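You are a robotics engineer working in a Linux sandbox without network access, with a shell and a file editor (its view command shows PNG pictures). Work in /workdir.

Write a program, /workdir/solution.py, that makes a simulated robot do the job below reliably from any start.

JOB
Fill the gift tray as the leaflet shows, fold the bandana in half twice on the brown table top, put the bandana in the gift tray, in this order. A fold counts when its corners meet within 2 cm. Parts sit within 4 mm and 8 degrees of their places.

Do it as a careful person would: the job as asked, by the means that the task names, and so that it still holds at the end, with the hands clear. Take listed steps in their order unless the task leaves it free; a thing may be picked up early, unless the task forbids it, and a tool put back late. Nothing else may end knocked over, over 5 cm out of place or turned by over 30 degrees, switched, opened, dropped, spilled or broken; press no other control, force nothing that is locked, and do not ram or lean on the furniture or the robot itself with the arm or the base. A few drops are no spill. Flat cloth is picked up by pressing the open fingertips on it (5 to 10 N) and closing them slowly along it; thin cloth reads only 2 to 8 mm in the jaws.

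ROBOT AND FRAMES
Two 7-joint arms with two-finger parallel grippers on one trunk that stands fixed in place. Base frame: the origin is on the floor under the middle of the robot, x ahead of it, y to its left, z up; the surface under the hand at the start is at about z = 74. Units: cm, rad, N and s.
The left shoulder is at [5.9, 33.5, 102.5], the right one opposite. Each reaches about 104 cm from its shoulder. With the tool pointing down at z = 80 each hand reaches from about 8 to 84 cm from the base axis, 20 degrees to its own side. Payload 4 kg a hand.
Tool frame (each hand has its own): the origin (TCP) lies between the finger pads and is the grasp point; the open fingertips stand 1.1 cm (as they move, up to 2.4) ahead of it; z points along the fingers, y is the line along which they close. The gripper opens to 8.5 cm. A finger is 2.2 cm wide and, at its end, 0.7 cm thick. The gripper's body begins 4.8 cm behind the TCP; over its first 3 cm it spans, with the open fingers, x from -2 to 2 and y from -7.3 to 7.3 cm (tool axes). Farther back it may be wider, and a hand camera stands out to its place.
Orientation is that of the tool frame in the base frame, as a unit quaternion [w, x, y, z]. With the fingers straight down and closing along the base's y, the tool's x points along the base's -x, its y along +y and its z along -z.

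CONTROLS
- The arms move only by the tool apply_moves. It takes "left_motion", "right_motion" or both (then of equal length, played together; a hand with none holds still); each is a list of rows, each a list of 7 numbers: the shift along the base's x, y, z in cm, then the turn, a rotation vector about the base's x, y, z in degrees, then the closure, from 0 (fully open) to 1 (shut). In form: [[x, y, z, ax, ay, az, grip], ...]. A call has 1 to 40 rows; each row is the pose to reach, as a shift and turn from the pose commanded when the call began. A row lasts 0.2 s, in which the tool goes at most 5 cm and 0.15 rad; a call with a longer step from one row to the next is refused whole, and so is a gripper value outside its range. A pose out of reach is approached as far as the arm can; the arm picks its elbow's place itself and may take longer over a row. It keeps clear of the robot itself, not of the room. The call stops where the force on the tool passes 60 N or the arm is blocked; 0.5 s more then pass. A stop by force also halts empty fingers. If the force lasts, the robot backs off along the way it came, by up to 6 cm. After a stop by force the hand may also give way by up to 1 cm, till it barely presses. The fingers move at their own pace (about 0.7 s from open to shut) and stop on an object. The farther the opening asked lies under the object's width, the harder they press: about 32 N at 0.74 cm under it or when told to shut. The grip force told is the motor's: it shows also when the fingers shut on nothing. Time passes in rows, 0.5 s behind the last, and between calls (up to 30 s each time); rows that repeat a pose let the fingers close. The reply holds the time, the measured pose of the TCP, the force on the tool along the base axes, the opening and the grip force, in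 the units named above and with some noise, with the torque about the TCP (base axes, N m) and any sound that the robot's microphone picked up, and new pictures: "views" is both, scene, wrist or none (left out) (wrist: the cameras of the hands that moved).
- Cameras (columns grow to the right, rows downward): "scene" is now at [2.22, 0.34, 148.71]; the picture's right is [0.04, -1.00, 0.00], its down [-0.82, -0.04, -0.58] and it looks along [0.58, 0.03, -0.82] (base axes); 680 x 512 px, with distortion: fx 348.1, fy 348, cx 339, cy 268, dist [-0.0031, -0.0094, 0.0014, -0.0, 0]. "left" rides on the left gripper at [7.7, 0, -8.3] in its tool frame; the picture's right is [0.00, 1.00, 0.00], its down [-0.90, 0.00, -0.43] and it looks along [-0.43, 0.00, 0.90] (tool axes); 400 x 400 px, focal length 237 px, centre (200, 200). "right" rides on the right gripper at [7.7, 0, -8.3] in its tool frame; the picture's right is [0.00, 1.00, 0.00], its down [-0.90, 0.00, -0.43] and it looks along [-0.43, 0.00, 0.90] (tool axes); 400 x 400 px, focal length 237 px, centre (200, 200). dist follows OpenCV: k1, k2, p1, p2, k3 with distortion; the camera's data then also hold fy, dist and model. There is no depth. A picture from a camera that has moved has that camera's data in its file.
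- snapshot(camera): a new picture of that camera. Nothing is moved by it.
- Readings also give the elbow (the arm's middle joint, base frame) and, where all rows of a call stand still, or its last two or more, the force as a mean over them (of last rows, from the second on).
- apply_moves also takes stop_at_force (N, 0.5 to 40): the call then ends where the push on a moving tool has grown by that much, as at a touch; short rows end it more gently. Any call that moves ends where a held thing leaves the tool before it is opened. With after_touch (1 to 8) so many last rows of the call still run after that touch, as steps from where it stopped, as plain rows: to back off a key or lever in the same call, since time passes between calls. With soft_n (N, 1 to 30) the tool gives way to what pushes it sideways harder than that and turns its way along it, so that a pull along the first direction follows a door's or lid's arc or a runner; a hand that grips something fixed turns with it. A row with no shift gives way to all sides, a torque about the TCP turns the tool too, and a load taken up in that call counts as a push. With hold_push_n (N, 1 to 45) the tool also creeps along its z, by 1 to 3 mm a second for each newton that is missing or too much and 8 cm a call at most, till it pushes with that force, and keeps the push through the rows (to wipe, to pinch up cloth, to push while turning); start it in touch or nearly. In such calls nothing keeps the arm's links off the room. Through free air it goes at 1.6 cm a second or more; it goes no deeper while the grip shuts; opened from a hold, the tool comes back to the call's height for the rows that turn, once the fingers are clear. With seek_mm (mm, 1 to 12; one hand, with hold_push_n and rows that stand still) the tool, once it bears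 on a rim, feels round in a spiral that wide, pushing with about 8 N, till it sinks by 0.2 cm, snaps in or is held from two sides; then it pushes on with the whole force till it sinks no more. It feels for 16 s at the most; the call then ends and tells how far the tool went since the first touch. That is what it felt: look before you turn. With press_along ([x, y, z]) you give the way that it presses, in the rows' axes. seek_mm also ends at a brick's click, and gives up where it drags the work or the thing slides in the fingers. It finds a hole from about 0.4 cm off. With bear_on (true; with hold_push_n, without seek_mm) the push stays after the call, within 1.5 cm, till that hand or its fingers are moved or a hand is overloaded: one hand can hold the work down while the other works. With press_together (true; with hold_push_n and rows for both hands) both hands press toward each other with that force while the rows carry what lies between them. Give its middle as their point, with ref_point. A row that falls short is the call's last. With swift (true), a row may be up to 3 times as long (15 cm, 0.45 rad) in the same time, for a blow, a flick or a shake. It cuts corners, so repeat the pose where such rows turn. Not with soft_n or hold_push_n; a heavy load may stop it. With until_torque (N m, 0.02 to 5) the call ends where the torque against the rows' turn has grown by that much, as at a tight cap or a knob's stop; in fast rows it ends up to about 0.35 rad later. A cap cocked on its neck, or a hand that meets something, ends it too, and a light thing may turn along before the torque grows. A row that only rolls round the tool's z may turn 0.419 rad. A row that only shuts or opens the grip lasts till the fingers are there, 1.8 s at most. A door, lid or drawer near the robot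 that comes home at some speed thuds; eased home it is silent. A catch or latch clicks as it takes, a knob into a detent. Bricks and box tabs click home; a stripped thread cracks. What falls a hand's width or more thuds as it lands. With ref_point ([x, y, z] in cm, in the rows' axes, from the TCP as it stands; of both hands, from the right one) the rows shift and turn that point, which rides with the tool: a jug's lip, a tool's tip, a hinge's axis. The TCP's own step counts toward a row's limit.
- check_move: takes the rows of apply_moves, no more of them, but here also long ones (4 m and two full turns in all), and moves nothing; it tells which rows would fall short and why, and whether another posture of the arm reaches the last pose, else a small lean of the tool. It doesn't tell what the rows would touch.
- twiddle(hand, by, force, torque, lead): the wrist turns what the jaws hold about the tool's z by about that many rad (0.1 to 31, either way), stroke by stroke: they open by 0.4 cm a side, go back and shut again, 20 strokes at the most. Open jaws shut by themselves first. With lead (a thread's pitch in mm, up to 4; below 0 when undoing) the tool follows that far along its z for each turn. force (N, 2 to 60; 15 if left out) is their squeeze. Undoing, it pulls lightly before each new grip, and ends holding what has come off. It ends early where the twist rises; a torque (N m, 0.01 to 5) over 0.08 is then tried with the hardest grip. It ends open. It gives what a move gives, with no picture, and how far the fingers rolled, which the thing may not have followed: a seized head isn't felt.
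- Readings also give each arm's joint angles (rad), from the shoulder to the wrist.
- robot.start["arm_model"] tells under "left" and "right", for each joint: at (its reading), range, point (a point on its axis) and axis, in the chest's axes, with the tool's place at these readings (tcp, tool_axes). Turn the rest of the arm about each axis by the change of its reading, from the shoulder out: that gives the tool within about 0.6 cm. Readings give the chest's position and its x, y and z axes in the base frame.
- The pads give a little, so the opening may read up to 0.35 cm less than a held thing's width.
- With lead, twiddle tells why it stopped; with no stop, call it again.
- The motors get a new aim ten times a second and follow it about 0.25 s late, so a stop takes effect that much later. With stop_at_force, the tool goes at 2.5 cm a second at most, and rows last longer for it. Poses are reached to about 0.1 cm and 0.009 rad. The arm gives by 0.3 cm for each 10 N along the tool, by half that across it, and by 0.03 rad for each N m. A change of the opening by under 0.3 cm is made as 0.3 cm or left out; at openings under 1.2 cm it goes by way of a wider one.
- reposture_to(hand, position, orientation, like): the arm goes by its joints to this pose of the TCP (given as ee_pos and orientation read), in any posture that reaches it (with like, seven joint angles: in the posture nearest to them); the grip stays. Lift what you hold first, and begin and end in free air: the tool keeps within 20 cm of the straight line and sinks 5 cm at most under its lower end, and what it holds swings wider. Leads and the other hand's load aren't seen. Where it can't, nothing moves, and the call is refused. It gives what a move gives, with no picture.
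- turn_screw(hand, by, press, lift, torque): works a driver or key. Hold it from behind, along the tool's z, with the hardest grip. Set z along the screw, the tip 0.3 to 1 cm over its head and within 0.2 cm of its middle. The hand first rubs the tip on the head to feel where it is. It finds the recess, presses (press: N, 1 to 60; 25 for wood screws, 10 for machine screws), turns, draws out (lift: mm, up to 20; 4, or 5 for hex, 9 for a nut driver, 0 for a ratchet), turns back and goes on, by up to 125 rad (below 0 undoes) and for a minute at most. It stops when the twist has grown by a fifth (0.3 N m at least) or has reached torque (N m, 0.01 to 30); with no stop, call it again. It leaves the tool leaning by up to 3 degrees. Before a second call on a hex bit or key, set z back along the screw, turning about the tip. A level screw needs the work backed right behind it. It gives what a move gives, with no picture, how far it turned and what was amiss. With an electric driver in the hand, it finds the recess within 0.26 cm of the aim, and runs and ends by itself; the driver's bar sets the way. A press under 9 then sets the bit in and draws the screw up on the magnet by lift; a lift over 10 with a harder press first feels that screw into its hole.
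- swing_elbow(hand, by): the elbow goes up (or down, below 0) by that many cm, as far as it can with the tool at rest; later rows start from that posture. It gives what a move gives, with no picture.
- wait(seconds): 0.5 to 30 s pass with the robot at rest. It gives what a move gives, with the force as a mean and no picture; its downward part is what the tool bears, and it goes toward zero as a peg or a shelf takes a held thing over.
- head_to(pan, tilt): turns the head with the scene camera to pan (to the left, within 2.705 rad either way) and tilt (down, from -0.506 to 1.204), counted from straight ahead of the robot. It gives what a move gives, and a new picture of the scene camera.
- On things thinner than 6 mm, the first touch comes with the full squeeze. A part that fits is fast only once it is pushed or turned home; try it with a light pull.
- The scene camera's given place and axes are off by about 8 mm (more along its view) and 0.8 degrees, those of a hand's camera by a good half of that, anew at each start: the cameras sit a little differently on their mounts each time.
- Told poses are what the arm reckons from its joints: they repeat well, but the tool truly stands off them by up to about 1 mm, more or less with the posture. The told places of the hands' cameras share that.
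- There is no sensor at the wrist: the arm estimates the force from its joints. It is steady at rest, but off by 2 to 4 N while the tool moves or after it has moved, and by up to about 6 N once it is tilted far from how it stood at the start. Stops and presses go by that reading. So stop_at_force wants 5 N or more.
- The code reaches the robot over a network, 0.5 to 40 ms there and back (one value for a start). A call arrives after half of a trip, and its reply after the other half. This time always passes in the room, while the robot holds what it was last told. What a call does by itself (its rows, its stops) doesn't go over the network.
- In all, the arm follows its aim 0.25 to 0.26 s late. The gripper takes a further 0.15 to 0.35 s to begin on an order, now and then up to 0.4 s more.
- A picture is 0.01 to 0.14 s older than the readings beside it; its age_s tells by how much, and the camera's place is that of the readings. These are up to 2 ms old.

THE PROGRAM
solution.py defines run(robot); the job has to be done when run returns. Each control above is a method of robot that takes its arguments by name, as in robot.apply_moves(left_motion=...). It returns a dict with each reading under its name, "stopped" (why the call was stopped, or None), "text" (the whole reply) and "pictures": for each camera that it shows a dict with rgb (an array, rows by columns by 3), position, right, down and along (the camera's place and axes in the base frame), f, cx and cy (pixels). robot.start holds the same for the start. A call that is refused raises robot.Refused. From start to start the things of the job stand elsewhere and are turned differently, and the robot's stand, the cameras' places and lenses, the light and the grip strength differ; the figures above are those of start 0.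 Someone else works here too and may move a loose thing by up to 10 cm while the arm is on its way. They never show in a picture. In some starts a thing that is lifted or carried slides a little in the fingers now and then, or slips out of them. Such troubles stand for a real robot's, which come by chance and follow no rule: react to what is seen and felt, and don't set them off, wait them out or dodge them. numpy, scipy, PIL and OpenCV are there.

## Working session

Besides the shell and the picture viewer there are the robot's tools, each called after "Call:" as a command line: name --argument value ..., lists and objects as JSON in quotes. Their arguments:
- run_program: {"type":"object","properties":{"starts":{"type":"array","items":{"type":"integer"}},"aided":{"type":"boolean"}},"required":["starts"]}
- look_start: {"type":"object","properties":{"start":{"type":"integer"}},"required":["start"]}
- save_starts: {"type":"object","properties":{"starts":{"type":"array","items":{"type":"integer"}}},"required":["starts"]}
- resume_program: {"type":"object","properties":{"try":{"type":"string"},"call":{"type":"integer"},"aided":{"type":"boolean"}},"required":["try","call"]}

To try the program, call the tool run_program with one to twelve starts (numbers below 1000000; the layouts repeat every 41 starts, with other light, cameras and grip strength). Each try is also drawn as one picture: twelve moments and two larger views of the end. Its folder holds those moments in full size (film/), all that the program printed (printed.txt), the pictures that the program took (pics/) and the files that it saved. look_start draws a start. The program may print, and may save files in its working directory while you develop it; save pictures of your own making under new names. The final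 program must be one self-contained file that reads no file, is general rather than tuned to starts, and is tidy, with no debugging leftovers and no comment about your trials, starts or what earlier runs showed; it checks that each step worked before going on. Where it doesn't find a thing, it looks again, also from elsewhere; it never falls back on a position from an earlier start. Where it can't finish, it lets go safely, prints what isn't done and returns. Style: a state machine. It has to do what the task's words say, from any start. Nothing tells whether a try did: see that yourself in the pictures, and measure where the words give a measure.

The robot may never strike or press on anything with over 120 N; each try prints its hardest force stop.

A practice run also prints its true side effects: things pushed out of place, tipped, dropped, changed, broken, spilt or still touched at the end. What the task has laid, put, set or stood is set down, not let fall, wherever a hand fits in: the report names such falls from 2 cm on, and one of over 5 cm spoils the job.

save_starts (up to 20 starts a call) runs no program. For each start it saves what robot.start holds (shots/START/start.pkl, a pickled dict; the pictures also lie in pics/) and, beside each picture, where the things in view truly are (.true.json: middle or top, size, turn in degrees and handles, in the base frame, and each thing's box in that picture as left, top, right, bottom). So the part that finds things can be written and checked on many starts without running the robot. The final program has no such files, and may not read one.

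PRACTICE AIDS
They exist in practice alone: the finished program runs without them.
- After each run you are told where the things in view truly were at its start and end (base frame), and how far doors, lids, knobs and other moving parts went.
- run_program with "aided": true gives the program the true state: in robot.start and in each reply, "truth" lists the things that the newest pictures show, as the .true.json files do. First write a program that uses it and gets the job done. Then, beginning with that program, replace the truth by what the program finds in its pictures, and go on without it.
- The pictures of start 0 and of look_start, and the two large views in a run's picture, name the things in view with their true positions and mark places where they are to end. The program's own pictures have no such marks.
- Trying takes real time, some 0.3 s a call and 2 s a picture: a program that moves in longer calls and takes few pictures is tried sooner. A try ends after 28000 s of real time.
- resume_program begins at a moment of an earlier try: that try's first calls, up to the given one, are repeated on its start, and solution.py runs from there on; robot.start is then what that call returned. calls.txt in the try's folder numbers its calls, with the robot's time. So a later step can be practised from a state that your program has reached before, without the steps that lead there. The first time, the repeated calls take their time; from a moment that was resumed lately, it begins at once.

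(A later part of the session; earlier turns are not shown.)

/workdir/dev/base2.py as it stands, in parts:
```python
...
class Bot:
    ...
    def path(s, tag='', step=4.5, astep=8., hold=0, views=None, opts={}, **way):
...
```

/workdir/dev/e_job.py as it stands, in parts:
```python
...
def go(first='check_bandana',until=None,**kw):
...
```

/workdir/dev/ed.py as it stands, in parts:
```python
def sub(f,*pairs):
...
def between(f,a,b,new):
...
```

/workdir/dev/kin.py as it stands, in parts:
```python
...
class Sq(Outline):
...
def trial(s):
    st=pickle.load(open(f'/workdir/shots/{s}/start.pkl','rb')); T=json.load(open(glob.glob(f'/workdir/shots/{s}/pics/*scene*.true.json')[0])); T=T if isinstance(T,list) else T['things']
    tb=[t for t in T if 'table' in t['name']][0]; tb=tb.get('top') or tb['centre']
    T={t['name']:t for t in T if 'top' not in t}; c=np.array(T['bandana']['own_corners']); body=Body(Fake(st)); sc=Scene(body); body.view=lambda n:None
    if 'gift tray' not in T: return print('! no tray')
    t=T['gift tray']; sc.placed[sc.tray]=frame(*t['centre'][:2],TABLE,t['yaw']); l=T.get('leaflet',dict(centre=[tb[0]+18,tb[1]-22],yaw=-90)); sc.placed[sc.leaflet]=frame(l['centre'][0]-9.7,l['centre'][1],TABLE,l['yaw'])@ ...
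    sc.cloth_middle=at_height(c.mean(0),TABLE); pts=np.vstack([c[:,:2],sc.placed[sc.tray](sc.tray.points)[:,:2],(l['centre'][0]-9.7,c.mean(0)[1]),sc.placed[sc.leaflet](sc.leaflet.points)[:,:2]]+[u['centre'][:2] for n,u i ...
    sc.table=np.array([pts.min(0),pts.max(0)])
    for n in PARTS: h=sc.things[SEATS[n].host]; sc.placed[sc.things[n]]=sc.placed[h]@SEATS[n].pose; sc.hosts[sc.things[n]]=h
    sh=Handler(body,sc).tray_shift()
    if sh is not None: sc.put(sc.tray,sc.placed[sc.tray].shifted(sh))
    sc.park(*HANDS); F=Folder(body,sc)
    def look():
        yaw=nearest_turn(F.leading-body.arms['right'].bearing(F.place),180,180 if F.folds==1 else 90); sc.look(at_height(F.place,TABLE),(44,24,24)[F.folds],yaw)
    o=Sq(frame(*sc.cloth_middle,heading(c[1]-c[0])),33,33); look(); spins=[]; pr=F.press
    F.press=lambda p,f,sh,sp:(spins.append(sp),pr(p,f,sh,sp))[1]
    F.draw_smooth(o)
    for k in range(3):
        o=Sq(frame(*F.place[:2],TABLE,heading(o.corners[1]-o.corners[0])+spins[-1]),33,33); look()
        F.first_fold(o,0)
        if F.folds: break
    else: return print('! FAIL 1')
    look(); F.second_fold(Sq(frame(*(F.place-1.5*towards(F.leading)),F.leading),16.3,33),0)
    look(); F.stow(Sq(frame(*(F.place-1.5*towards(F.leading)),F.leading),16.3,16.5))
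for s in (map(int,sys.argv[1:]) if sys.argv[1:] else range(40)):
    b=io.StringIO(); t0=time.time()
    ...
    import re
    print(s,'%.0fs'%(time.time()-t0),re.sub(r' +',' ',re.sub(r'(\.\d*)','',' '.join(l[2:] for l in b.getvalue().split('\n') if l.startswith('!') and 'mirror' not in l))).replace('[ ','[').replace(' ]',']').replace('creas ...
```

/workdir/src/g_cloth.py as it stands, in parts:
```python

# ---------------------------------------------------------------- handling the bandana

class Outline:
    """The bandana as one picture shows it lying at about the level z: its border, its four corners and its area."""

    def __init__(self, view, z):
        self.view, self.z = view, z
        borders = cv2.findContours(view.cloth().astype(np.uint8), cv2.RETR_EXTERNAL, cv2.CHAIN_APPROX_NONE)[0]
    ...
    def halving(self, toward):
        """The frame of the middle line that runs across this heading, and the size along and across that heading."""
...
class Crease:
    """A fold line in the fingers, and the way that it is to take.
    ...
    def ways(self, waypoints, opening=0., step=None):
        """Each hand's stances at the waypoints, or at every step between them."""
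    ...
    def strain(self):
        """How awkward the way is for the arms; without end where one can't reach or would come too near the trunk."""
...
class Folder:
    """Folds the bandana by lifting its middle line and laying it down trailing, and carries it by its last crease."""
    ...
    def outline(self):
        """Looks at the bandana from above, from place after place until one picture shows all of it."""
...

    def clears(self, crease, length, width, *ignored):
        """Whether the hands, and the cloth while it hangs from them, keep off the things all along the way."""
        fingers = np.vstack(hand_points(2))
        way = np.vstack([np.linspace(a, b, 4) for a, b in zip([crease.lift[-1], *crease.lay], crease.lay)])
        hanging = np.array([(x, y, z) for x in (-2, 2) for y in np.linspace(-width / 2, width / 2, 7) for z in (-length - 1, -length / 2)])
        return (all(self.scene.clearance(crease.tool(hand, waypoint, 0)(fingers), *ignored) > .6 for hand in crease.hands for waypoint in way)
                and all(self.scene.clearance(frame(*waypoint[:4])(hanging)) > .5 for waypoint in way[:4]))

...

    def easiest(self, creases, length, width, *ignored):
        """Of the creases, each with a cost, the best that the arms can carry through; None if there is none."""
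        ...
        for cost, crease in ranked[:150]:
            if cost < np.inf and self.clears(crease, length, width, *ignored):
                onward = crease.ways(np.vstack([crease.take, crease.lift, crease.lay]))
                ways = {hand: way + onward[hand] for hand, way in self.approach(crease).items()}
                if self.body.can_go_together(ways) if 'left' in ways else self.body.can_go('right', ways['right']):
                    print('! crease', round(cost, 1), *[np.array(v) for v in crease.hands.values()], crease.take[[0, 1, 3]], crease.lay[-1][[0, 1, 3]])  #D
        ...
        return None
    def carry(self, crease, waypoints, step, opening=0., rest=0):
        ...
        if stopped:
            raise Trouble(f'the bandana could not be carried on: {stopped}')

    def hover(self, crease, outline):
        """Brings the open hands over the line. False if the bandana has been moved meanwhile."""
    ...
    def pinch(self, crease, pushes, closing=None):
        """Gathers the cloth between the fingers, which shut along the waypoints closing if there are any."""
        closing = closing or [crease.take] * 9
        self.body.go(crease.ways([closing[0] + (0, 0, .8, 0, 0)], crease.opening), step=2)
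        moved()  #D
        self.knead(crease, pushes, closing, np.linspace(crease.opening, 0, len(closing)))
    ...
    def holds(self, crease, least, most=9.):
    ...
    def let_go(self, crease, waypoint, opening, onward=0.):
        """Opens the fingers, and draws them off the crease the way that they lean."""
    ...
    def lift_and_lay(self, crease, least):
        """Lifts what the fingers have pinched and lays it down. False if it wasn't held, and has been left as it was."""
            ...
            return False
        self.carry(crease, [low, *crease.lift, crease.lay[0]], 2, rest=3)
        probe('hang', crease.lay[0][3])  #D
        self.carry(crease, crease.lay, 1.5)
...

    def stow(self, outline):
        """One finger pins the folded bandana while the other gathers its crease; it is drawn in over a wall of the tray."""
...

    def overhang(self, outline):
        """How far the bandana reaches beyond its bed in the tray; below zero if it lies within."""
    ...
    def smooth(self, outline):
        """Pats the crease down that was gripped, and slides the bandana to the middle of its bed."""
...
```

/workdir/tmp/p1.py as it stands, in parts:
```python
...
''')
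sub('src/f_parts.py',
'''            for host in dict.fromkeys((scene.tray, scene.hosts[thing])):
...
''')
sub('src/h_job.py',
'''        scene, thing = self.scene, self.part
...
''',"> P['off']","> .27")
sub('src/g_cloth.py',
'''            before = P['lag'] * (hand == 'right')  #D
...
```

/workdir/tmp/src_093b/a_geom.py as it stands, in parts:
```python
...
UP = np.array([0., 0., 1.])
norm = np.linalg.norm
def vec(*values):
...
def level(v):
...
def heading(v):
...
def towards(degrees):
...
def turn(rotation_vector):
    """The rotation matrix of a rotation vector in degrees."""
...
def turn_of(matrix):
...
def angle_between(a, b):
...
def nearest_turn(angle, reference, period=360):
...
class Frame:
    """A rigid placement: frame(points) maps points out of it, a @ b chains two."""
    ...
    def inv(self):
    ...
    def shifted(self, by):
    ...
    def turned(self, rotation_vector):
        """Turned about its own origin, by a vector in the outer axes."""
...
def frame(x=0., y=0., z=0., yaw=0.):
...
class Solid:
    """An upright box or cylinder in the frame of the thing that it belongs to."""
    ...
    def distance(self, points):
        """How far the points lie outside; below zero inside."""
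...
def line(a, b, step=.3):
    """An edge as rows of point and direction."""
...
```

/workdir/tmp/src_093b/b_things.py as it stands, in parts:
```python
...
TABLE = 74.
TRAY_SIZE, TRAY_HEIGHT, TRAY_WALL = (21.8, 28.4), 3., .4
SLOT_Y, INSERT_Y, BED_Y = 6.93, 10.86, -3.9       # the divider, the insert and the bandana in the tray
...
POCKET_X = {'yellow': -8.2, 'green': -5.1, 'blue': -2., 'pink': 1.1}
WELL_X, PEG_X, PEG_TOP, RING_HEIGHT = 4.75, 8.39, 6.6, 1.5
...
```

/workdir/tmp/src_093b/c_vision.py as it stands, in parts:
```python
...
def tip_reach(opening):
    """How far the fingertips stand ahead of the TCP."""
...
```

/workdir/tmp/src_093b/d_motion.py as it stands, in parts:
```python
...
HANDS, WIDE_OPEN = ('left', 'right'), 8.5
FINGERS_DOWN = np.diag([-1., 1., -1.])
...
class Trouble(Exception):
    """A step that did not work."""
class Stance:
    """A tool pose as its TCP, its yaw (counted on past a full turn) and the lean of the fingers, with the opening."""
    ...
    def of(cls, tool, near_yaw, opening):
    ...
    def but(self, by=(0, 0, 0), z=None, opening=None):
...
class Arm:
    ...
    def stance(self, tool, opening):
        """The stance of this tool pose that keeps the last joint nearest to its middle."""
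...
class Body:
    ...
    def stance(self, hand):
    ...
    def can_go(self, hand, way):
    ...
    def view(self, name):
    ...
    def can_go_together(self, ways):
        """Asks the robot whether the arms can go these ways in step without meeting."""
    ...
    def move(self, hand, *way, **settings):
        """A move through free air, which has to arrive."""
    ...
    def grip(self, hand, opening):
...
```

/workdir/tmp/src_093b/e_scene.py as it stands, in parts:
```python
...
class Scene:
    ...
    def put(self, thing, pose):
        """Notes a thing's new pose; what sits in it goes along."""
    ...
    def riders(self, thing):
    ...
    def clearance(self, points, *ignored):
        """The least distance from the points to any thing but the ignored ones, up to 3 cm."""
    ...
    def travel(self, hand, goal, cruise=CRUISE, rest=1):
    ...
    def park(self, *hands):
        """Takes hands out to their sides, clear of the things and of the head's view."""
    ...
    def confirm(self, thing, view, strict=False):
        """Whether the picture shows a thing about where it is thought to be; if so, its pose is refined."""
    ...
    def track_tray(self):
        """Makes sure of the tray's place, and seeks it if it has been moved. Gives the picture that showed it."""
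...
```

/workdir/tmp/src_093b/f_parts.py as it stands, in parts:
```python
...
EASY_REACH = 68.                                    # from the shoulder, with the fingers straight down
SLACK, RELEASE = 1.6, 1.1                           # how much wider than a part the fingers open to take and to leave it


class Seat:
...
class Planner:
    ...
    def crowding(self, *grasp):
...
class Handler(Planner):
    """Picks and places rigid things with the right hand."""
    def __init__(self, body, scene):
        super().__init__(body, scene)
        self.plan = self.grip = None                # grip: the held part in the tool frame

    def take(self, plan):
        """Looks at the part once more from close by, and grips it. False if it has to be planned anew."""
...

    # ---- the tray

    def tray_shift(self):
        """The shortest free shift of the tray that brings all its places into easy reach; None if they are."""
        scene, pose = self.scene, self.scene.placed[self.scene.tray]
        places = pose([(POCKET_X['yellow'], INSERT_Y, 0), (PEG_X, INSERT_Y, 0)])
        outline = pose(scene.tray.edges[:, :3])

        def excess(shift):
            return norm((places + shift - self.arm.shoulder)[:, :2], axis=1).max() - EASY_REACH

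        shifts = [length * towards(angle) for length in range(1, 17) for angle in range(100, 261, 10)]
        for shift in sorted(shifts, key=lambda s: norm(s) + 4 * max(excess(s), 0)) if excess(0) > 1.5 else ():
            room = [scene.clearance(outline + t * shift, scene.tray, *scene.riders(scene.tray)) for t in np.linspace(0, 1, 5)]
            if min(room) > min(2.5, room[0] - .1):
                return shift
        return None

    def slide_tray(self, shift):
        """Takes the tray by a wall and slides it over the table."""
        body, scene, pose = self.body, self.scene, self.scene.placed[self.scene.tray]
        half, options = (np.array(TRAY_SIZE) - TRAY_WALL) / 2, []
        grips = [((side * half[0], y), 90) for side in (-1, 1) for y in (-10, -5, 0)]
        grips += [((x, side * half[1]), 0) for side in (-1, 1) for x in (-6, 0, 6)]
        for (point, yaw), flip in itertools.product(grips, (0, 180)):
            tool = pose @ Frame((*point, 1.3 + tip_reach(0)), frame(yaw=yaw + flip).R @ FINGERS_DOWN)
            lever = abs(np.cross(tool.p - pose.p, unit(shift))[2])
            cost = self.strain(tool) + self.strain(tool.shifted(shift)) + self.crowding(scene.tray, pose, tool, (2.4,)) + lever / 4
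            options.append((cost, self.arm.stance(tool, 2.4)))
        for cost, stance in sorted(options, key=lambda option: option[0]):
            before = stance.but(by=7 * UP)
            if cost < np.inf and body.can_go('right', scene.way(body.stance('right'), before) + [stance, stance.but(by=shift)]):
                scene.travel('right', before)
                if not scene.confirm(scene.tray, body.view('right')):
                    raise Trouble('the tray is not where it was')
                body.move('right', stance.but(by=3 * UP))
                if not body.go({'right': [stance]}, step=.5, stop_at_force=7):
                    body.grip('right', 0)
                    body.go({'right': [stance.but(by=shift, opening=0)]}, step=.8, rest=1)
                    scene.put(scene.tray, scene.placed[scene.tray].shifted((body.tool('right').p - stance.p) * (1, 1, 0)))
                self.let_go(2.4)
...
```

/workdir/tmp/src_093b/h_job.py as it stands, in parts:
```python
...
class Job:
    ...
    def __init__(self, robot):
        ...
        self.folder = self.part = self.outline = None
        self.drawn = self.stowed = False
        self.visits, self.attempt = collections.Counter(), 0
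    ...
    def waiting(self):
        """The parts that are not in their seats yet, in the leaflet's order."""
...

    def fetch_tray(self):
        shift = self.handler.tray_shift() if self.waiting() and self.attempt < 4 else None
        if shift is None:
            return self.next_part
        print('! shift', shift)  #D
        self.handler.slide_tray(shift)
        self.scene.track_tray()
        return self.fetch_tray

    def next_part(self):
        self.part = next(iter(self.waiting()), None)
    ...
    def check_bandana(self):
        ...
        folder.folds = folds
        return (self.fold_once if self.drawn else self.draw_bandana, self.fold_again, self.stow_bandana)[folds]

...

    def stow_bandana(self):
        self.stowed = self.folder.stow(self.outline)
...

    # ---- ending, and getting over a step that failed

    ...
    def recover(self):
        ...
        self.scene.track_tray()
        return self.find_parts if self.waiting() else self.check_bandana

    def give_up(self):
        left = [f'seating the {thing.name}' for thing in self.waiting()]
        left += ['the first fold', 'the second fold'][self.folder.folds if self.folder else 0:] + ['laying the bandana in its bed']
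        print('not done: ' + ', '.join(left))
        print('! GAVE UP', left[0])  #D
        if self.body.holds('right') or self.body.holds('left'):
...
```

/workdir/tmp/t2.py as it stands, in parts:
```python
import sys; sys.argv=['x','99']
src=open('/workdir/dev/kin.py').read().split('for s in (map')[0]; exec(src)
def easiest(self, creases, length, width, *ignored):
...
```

```bash
cd /workdir; cat > tmp/e1.py <<'EOF'
import sys; sys.path.insert(0,'dev')
from ed import *
between('src/g_cloth.py',"    def stow(self, outline):","    def overhang(",'''    def lanes(self, outline, tray):
        """The ways to draw the folded bandana over the table to a wall of the tray at this pose.

        Each is a cost, the frame of the bed, and the places and headings (x, y, heading) of the hand."""
        scene, (line, (size, width)), lanes = self.scene, outline.halving(self.leading), []
        start, trail = line @ frame(size / 2 - HELD), size - HELD
        cloth = np.array(list(itertools.product(np.linspace(-trail, 2.5, 4), np.linspace(-width / 2, width / 2, 5), [1])))
        t = np.linspace(0, 1, 31)[:, None]
        for entry, run_up in itertools.product((0, 90, 180), (5, 12, 20)):
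            bed = tray @ frame(0, BED_Y, TRAY_WALL, entry)
            a, b, c, d = start.p, start((8, 0, 0)), bed((-14 - run_up, 0, 0)), bed((-14, 0, 0))
            tail, lane = start((-.7 * trail, 0, 0)), []
            for point in (1 - t) ** 3 * a + 3 * t * (1 - t) * ((1 - t) * b + t * c) + t ** 3 * d:
                lane.append((*point[:2], nearest_turn(heading(point - tail), self.leading)))
                tail = point - .7 * trail * level(point - tail)
            askew, bend = angle_between(towards(lane[-1][2]), bed.R[:, 0]), np.ptp(np.array(lane)[:, 2])
            if askew > 22 or bend > 65:
                continue
            swept = np.vstack([frame(x, y, TABLE, toward)(cloth) for x, y, toward in lane[::3]])
            beyond = scene.table[0, 0] - swept[:, 0].min()
            if (beyond < 3.5 and FILLED.distance(tray.inv(swept)).min() > 1.5 and scene.clearance(swept, scene.tray, *scene.riders(scene.tray)) > 2
                    and norm(np.vstack([swept, bed.p]) - self.body.arms['right'].shoulder, axis=1).max() < 92):
                lanes.append(((askew / 12) ** 2 + (bend / 45) ** 2 + max(beyond, 0) / 2, bed, lane[3::3]))
        return lanes

    def stow(self, outline):
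        """One finger pins the folded bandana while the other gathers its crease. It is drawn into the tray with its end
        trailing all the way: hanging free, its layers would part."""
        tray, opening, creases = self.scene.placed[self.scene.tray], HELD + 1.2, []
        line, (size, _) = outline.halving(self.leading)
        closing = [vec(*line((size / 2 - HELD + w / 2, 0, .3)), heading(line.R[:, 0]), 0) for w in np.linspace(opening, 0, 9)]
        closing = [vec(*waypoint[:3], nearest_turn(waypoint[3], self.leading), 0) for waypoint in closing]
        for (cost, bed, lane), tilt, lean, side in itertools.product(self.lanes(outline, tray), (20, 0), (0, 15, -15, 30, -30), (1, -1)):
            toward, end = nearest_turn(heading(bed.R[:, 0]), lane[-1][2]), size / 2 - HELD + 1.2
            lift = [(x, y, TABLE + np.interp(norm((x, y) - bed.p[:2]), (14, 21), (7.4, 4.6)), course, tilt) for x, y, course in lane]
            lay = [(*bed((x, 0, z)), toward, t) for x, z, t in ((-11, 7, tilt), (-8, 7, tilt), (end - 4, 4, 8), (end, 1, 8))]
            creases.append((cost + (20 - tilt) / 10, Crease(self.body, {'right': (0, lean, side)}, opening, closing[-1], lift, lay)))
        crease = self.easiest(creases)
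        if crease is None:
            raise Trouble('there is no way into the tray')
        if not self.hover(crease, outline):
            return False
        self.pinch(crease, {'right': 20}, closing)
        laid = self.holds(crease, .33) and self.lift_and_lay(crease, .26)
        self.let_go(crease, crease.lay[-1] if laid else crease.take + (0, 0, .7, 0, 0), 2.6, 2)
        if laid:
            self.place, self.leading = tray((0, BED_Y, 0)), crease.lay[-1][3]
        return laid

''')
sub('src/g_cloth.py',
"""# ---------------------------------------------------------------- handling the bandana

""","""# ---------------------------------------------------------------- handling the bandana

HELD = 5.                                           # how much of the folded bandana the fingers gather to draw it
FILLED = Solid(0, 10.3, (TRAY_SIZE[0], 7.8), 0, 8)  # the end of the tray that the parts take up


""",
"def clears(self, crease, length, width, *ignored):","def clears(self, crease, length, width):",
"(fingers), *ignored) > .6","(fingers)) > .6",
"def easiest(self, creases, length, width, *ignored):","def easiest(self, creases, length=0., width=0.):",
"self.clears(crease, length, width, *ignored)","self.clears(crease, length, width)",
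"if self.body.can_go_together(ways) if 'left' in ways else self.body.can_go('right', ways['right']):",
"if ('left' in ways or self.body.can_go('right', ways['right'])) and self.body.can_go_together(ways):",
"""        self.body.go(crease.ways([closing[0] + (0, 0, .8, 0, 0)], crease.opening), step=2)
""","""        self.carry(crease, [crease.take + (0, 0, 5, 0, 0), closing[0] + (0, 0, .8, 0, 0)], 2, crease.opening)
""",
"f'the bandana could not be carried on: {stopped}'","f'the hands were stopped at the bandana: {stopped}'",
"""        self.carry(crease, [low, *crease.lift, crease.lay[0]], 2, rest=3)
""","""        self.carry(crease, [low, *crease.lift, crease.lay[0]], 2, rest=3)
""")
between('src/f_parts.py',"    # ---- the tray\n",None,'''    # ---- the tray

    def tray_way(self, goal):
        """The poses by which the tray slides to a goal; None if something is in its way."""
        scene, pose = self.scene, self.scene.placed[self.scene.tray]
        way = [pose.shifted(t * (goal.p - pose.p)).turned(t * turn_of(goal.R @ pose.R.T)) for t in np.linspace(0, 1, 7)]
        room = [scene.clearance(step(scene.tray.edges[:, :3]), scene.tray, *scene.riders(scene.tray)) for step in way]
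        return way if min(room) > min(2, room[0] - .1) else None

    def nearer_poses(self):
        """Poses of the tray that bring all its places into easy reach, the nearest first; none if they are in reach."""
        pose = self.scene.placed[self.scene.tray]
        places = pose([(POCKET_X['yellow'], INSERT_Y, 0), (PEG_X, INSERT_Y, 0)])

        def excess(shift):
            return norm((places + shift - self.arm.shoulder)[:, :2], axis=1).max() - EASY_REACH

        shifts = [length * towards(angle) for length in range(1, 17) for angle in range(100, 261, 10) if excess(0) > 1.5]
        return [pose.shifted(shift) for shift in sorted(shifts, key=lambda s: norm(s) + 4 * max(excess(s), 0))]

    def turned_poses(self):
        """Poses of the tray that are turned and shifted from its own, the nearest first."""
        changes = sorted(itertools.product(range(-90, 91, 15), range(-12, 17, 4)), key=lambda change: abs(change[0]) + 4 * abs(change[1]))
        return [self.scene.placed[self.scene.tray].turned(angle * UP).shifted(vec(x, 0, 0)) for angle, x in changes[1:]]

    def wall_grips(self, way):
        """The hand's stances along a way of the tray, for each grip on a wall that will do, the easiest first."""
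        tray, half, options = self.scene.tray, (np.array(TRAY_SIZE) - TRAY_WALL) / 2, []
        grips = [((side * half[0], y), 90) for side in (-1, 1) for y in (-10, -5, 0)]
        grips += [((x, side * half[1]), 0) for side in (-1, 1) for x in (-6, 0, 6)]
        for (point, yaw), flip, lean in itertools.product(grips, (0, 180), (0, 25, -25)):
            axes = frame(yaw=yaw + flip).R @ turn((0, lean, 0)) @ FINGERS_DOWN
            tools = [pose @ Frame(vec(*point, 1.6) - axes[:, 2] * tip_reach(0), axes) for pose in way]
            lever = norm(np.cross(tools[0].p - way[0].p, way[-1].p - way[0].p)) / max(norm(way[-1].p - way[0].p), 5)
            cost = self.strain(tools[0]) + self.strain(tools[-1]) + lever / 4
            if cost < np.inf:
                stances = [self.arm.stance(tools[0], 0)]
                for tool in tools[1:]:
                    stances.append(Stance.of(tool, stances[-1].yaw, 0))
                options.append((cost + self.crowding(tray, way[0], tools[0], (WALL_OPENING,)), stances))
        return [stances for cost, stances in sorted(options, key=lambda option: option[0]) if cost < np.inf]

    def slide_tray(self, goals):
        """Takes the tray by a wall and slides it over the table, to the first of the goals that it can get to."""
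        body, scene, pose = self.body, self.scene, self.scene.placed[self.scene.tray]
        for way in itertools.islice(filter(None, map(self.tray_way, goals)), 8):
            for stances in self.wall_grips(way):
                take = stances[0].but(opening=WALL_OPENING)
                if not body.can_go('right', scene.way(body.stance('right'), take.but(by=7 * UP)) + stances):
                    continue
                scene.travel('right', take.but(by=7 * UP))
                if not scene.confirm(scene.tray, body.view('right')):
                    raise Trouble('the tray is not where it was')
                body.move('right', take.but(by=3 * UP))
                if not body.go({'right': [take]}, step=.5, stop_at_force=7):
                    self.tray_home = self.tray_home or pose
                    body.grip('right', 0)
                    body.go({'right': stances[1:]}, step=.8, rest=1)
                    now = body.stance('right')
                    scene.put(scene.tray, min(zip(way, stances), key=lambda step: norm(step[1].p - now.p))[0])
                    print('! slid', pose.p[:2], round(heading(pose.R[:, 0])), way[-1].p[:2], round(heading(way[-1].R[:, 0])), now.lean)  #D
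                return self.let_go(WALL_OPENING)
        raise Trouble('the tray cannot be moved')
''')
sub('src/f_parts.py',
"""SLACK, RELEASE = 1.6, 1.1                           # how much wider than a part the fingers open to take and to leave it
""","""SLACK, RELEASE = 1.6, 1.1                           # how much wider than a part the fingers open to take and to leave it
WALL_OPENING = 1.8                                  # their opening over a wall of the tray
""",
"""        self.plan = self.grip = None                # grip: the held part in the tool frame
""","""        self.plan = self.grip = None                # grip: the held part in the tool frame
        self.tray_home = None                       # where the tray stood before the hand first moved it
""")
between('src/h_job.py',"    def fetch_tray(self):","    def next_part(",'''    def fetch_tray(self):
        poses = self.handler.nearer_poses()
        if self.attempt > 3 or not any(map(self.handler.tray_way, poses)):
            return self.next_part
        self.handler.slide_tray(poses)
        self.scene.track_tray()
        return self.fetch_tray

''')
between('src/h_job.py',"    def stow_bandana(self):","    # ---- ending",'''    def turn_tray(self):
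        """Sees to it that the folded bandana can be drawn to a wall of its bed."""
        self.scene.track_tray()
        if self.folder.lanes(self.outline, self.scene.placed[self.scene.tray]):
            return self.stow_bandana
        self.handler.slide_tray(pose for pose in self.handler.turned_poses()
                                if any(cost < 3 for cost, _, _ in self.folder.lanes(self.outline, pose)))
        return self.turn_tray

    def stow_bandana(self):
        self.stowed = self.folder.stow(self.outline)
        return self.check_bandana

    def smooth_bandana(self):
        self.scene.confirm(self.scene.tray, self.outline.view) or self.scene.track_tray()
        if self.attempt and self.folder.overhang(self.outline) < .4 * (self.attempt - 1):
            self.bedded = True
            return self.return_tray
        self.folder.smooth(self.outline)
        return self.check_bandana

    def return_tray(self):
        """A tray that the hand has moved goes back to its place."""
        home, pose = self.handler.tray_home, self.scene.placed[self.scene.tray]
        if home is None or norm(home.p - pose.p) < 3.5 and angle_between(home.R[:, 0], pose.R[:, 0]) < 20:
            return self.finish
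        self.handler.slide_tray(home.shifted(short * level(pose.p - home.p)) for short in (0, 1.5, 3))
        self.scene.track_tray()
        return self.return_tray

''')
sub('src/h_job.py',
"self.fold_again, self.stow_bandana)[folds]","self.fold_again, self.turn_tray)[folds]",
"self.drawn = self.stowed = False","self.drawn = self.stowed = self.bedded = False",
"return self.find_parts if self.waiting() else self.check_bandana","return self.find_parts if self.waiting() else self.return_tray if self.bedded else self.check_bandana",
"""        left += ['the first fold', 'the second fold'][self.folder.folds if self.folder else 0:] + ['laying the bandana in its bed']
""","""        left += ['the first fold', 'the second fold'][self.folder.folds if self.folder else 0:]
        left += ['putting the tray back' if self.bedded else 'laying the bandana in its bed']
""")
sub('dev/kin.py',
"""    sh=Handler(body,sc).tray_shift()
    if sh is not None: sc.put(sc.tray,sc.placed[sc.tray].shifted(sh))
    sc.park(*HANDS); F=Folder(body,sc)
""","""    sc.park(*HANDS); F=Folder(body,sc); H=Handler(body,sc); sc.confirm=lambda *a,**k:True
    if H.nearer_poses(): H.slide_tray(H.nearer_poses())
""",
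"""    look(); F.stow(Sq(frame(*(F.place-1.5*towards(F.leading)),F.leading),16.3,16.5))
""","""    look(); o=Sq(frame(*(F.place-1.5*towards(F.leading)),F.leading),16.3,16.5); sc.track_tray()
    if not F.lanes(o,sc.placed[sc.tray]): H.slide_tray(p for p in H.turned_poses() if any(c<3 for c,_,_ in F.lanes(o,p))); sc.track_tray()
    F.stow(o); look()
    if H.tray_home: H.slide_tray(H.tray_home.shifted(k*level(sc.placed[sc.tray].p-H.tray_home.p)) for k in (0,1.5,3))
""",
"if l.startswith('!') and 'mirror' not in l","if l.startswith('!') and 'mirror' not in l and 'draw' not in l and l.count('[')!=4")
EOF
python3 tmp/e1.py; sh dev/build.sh dev/e_job.py; (python3 dev/kin.py $(seq 0 19) > tmp/k1.txt 2>&1 &  python3 dev/kin.py $(seq 20 39) > tmp/k2.txt 2>&1; wait); cat tmp/k1.txt tmp/k2.txt | cut -c1-220
```

```text
0 4s TROUBLE there is no way into the tray
1 5s slid [57 -46] 7 [53 -46] 67 [0 -0] | 2 [0 0 -1] [52 12 270] [55 -51 247] slid [53 -46] 67 [57 -46] 7 [0 0]
2 5s slid [57 -38] 36 [57 -38] 81 [0 -0] TROUBLE there is no way into the tray
3 3s | 1 [0 0 -1] [52 12 270] [59 -57 293]
4 3s | 0 [0 0 -1] [52 12 270] [51 -45 283]
5 4s | 0 [0 0 -1] [54 12 270] [58 -39 276]
6 4s slid [46 -37] -1 [46 -37] 59 [0 0] | 3 [0 0 -1] [52 12 270] [47 -42 239] slid [46 -37] 59 [46 -37] -1 [0 -0]
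7 4s slid [71 -43] -87 [61 -39] -87 [0 -0] | 0 [0 0 -1] [56 12 270] [57 -43 273] slid [61 -39] -87 [71 -43] -87 [0 -0]
8 4s slid [57 -48] 6 [57 -48] -69 [0 -0] | 1 [0 0 -1] [52 12 270] [55 -54 291] slid [57 -48] -69 [57 -48] 6 [0 0]
9 4s | 0 [0 0 -1] [52 12 270] [54 -47 261]
10 4s | 2 [0 0 -1] [56 12 270] [60 -48 251]
11 3s | 3 [0 0 -1] [52 12 270] [57 -49 299]
12 4s | 4 [0 0 -1] [52 12 270] [57 -44 305]
13 4s | 0 [0 0 -1] [52 12 270] [52 -39 262]
14 5s TROUBLE there is no way into the tray
15 5s slid [61 -49] -25 [53 -49] -70 [0 0] | 2 [0 0 -1] [52 12 270] [51 -54 290] slid [53 -49] -70 [60 -49] -25 [0 -0]
16 5s slid [68 -52] 162 [63 -49] 162 [0 0] | 2 [0 0 -1] [58 12 270] [63 -49 252] slid [63 -49] 162 [68 -52] 162 [0 0]
17 5s slid [71 -57] -89 [57 -52] -89 [0 -0] | 0 [0 0 -1] [56 8 270] [53 -56 271] slid [57 -52] -89 [71 -57] -89 [0 -0]
18 4s TROUBLE there is no way into the tray
19 4s | 3 [0 0 -1] [52 12 270] [60 -50 250]
20 5s slid [50 -41] 1 [50 -41] -74 [0 -0] TROUBLE there is no way into the tray
21 6s slid [61 -56] -19 [61 -56] -64 [0 -0] TROUBLE there is no way into the tray
22 5s TROUBLE there is no way into the tray
23 4s | 1 [0 0 -1] [52 12 270] [47 -53 248]
24 5s slid [66 -36] -18 [62 -36] -18 [0 0] slid [62 -36] -18 [62 -36] -78 [0 -0] | 3 [0 15 -1] [60 16 270] [59 -41 282] slid [62 -36] -78 [66 -36] -18 [0 -0]
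25 6s slid [71 -50] -75 [58 -48] -75 [0 -0] slid [58 -48] -75 [58 -48] -105 [0 -0] | 1 [0 15 -1] [62 12 270] [53 -51 255] slid [58 -48] -105 [71 -50] -75 [0 -0]
26 6s slid [64 -49] 10 [60 -49] -65 [0 0] TROUBLE there is no way into the tray
27 4s slid [63 -60] 166 [59 -55] 166 [0 0] | 1 [0 0 -1] [56 12 270] [58 -55 256] slid [59 -55] 166 [63 -60] 166 [0 0]
28 4s slid [60 -59] 15 [56 -59] 75 [0 0] TROUBLE there is no way into the tray
29 5s slid [70 -55] -68 [56 -53] -68 [0 -0] slid [56 -53] -68 [56 -53] -83 [0 0] | 1 [0 0 -1] [56 12 270] [52 -58 277] slid [56 -53] -83 [70 -55] -68 [0 -0]
30 4s | 0 [0 0 -1] [52 12 270] [48 -55 257]
31 4s TROUBLE there is no way into the tray
32 5s slid [65 -45] -168 [60 -44] -168 [0 -0] | 0 [0 0 -1] [52 12 270] [60 -44 282] slid [60 -44] -168 [65 -45] -168 [0 -0]
33 4s | 4 [0 15 -1] [52 12 270] [71 -53 318]
34 3s | 4 [0 0 -1] [52 12 270] [55 -60 306]
35 4s | 0 [0 0 -1] [52 12 270] [45 -50 272]
36 5s slid [56 -38] -1 [56 -38] -61 [0 -0] | 2 [0 0 -1] [52 12 270] [54 -44 299] slid [56 -38] -61 [56 -38] -1 [0 -0]
37 4s TROUBLE there is no way into the tray
38 3s | 2 [0 0 -1] [52 12 270] [49 -47 288]
39 3s slid [57 -42] 151 [57 -42] 166 [0 -0] | 1 [0 0 -1] [52 12 270] [57 -42 256] slid [57 -42] 166 [57 -42] 151 [0 -0]
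```

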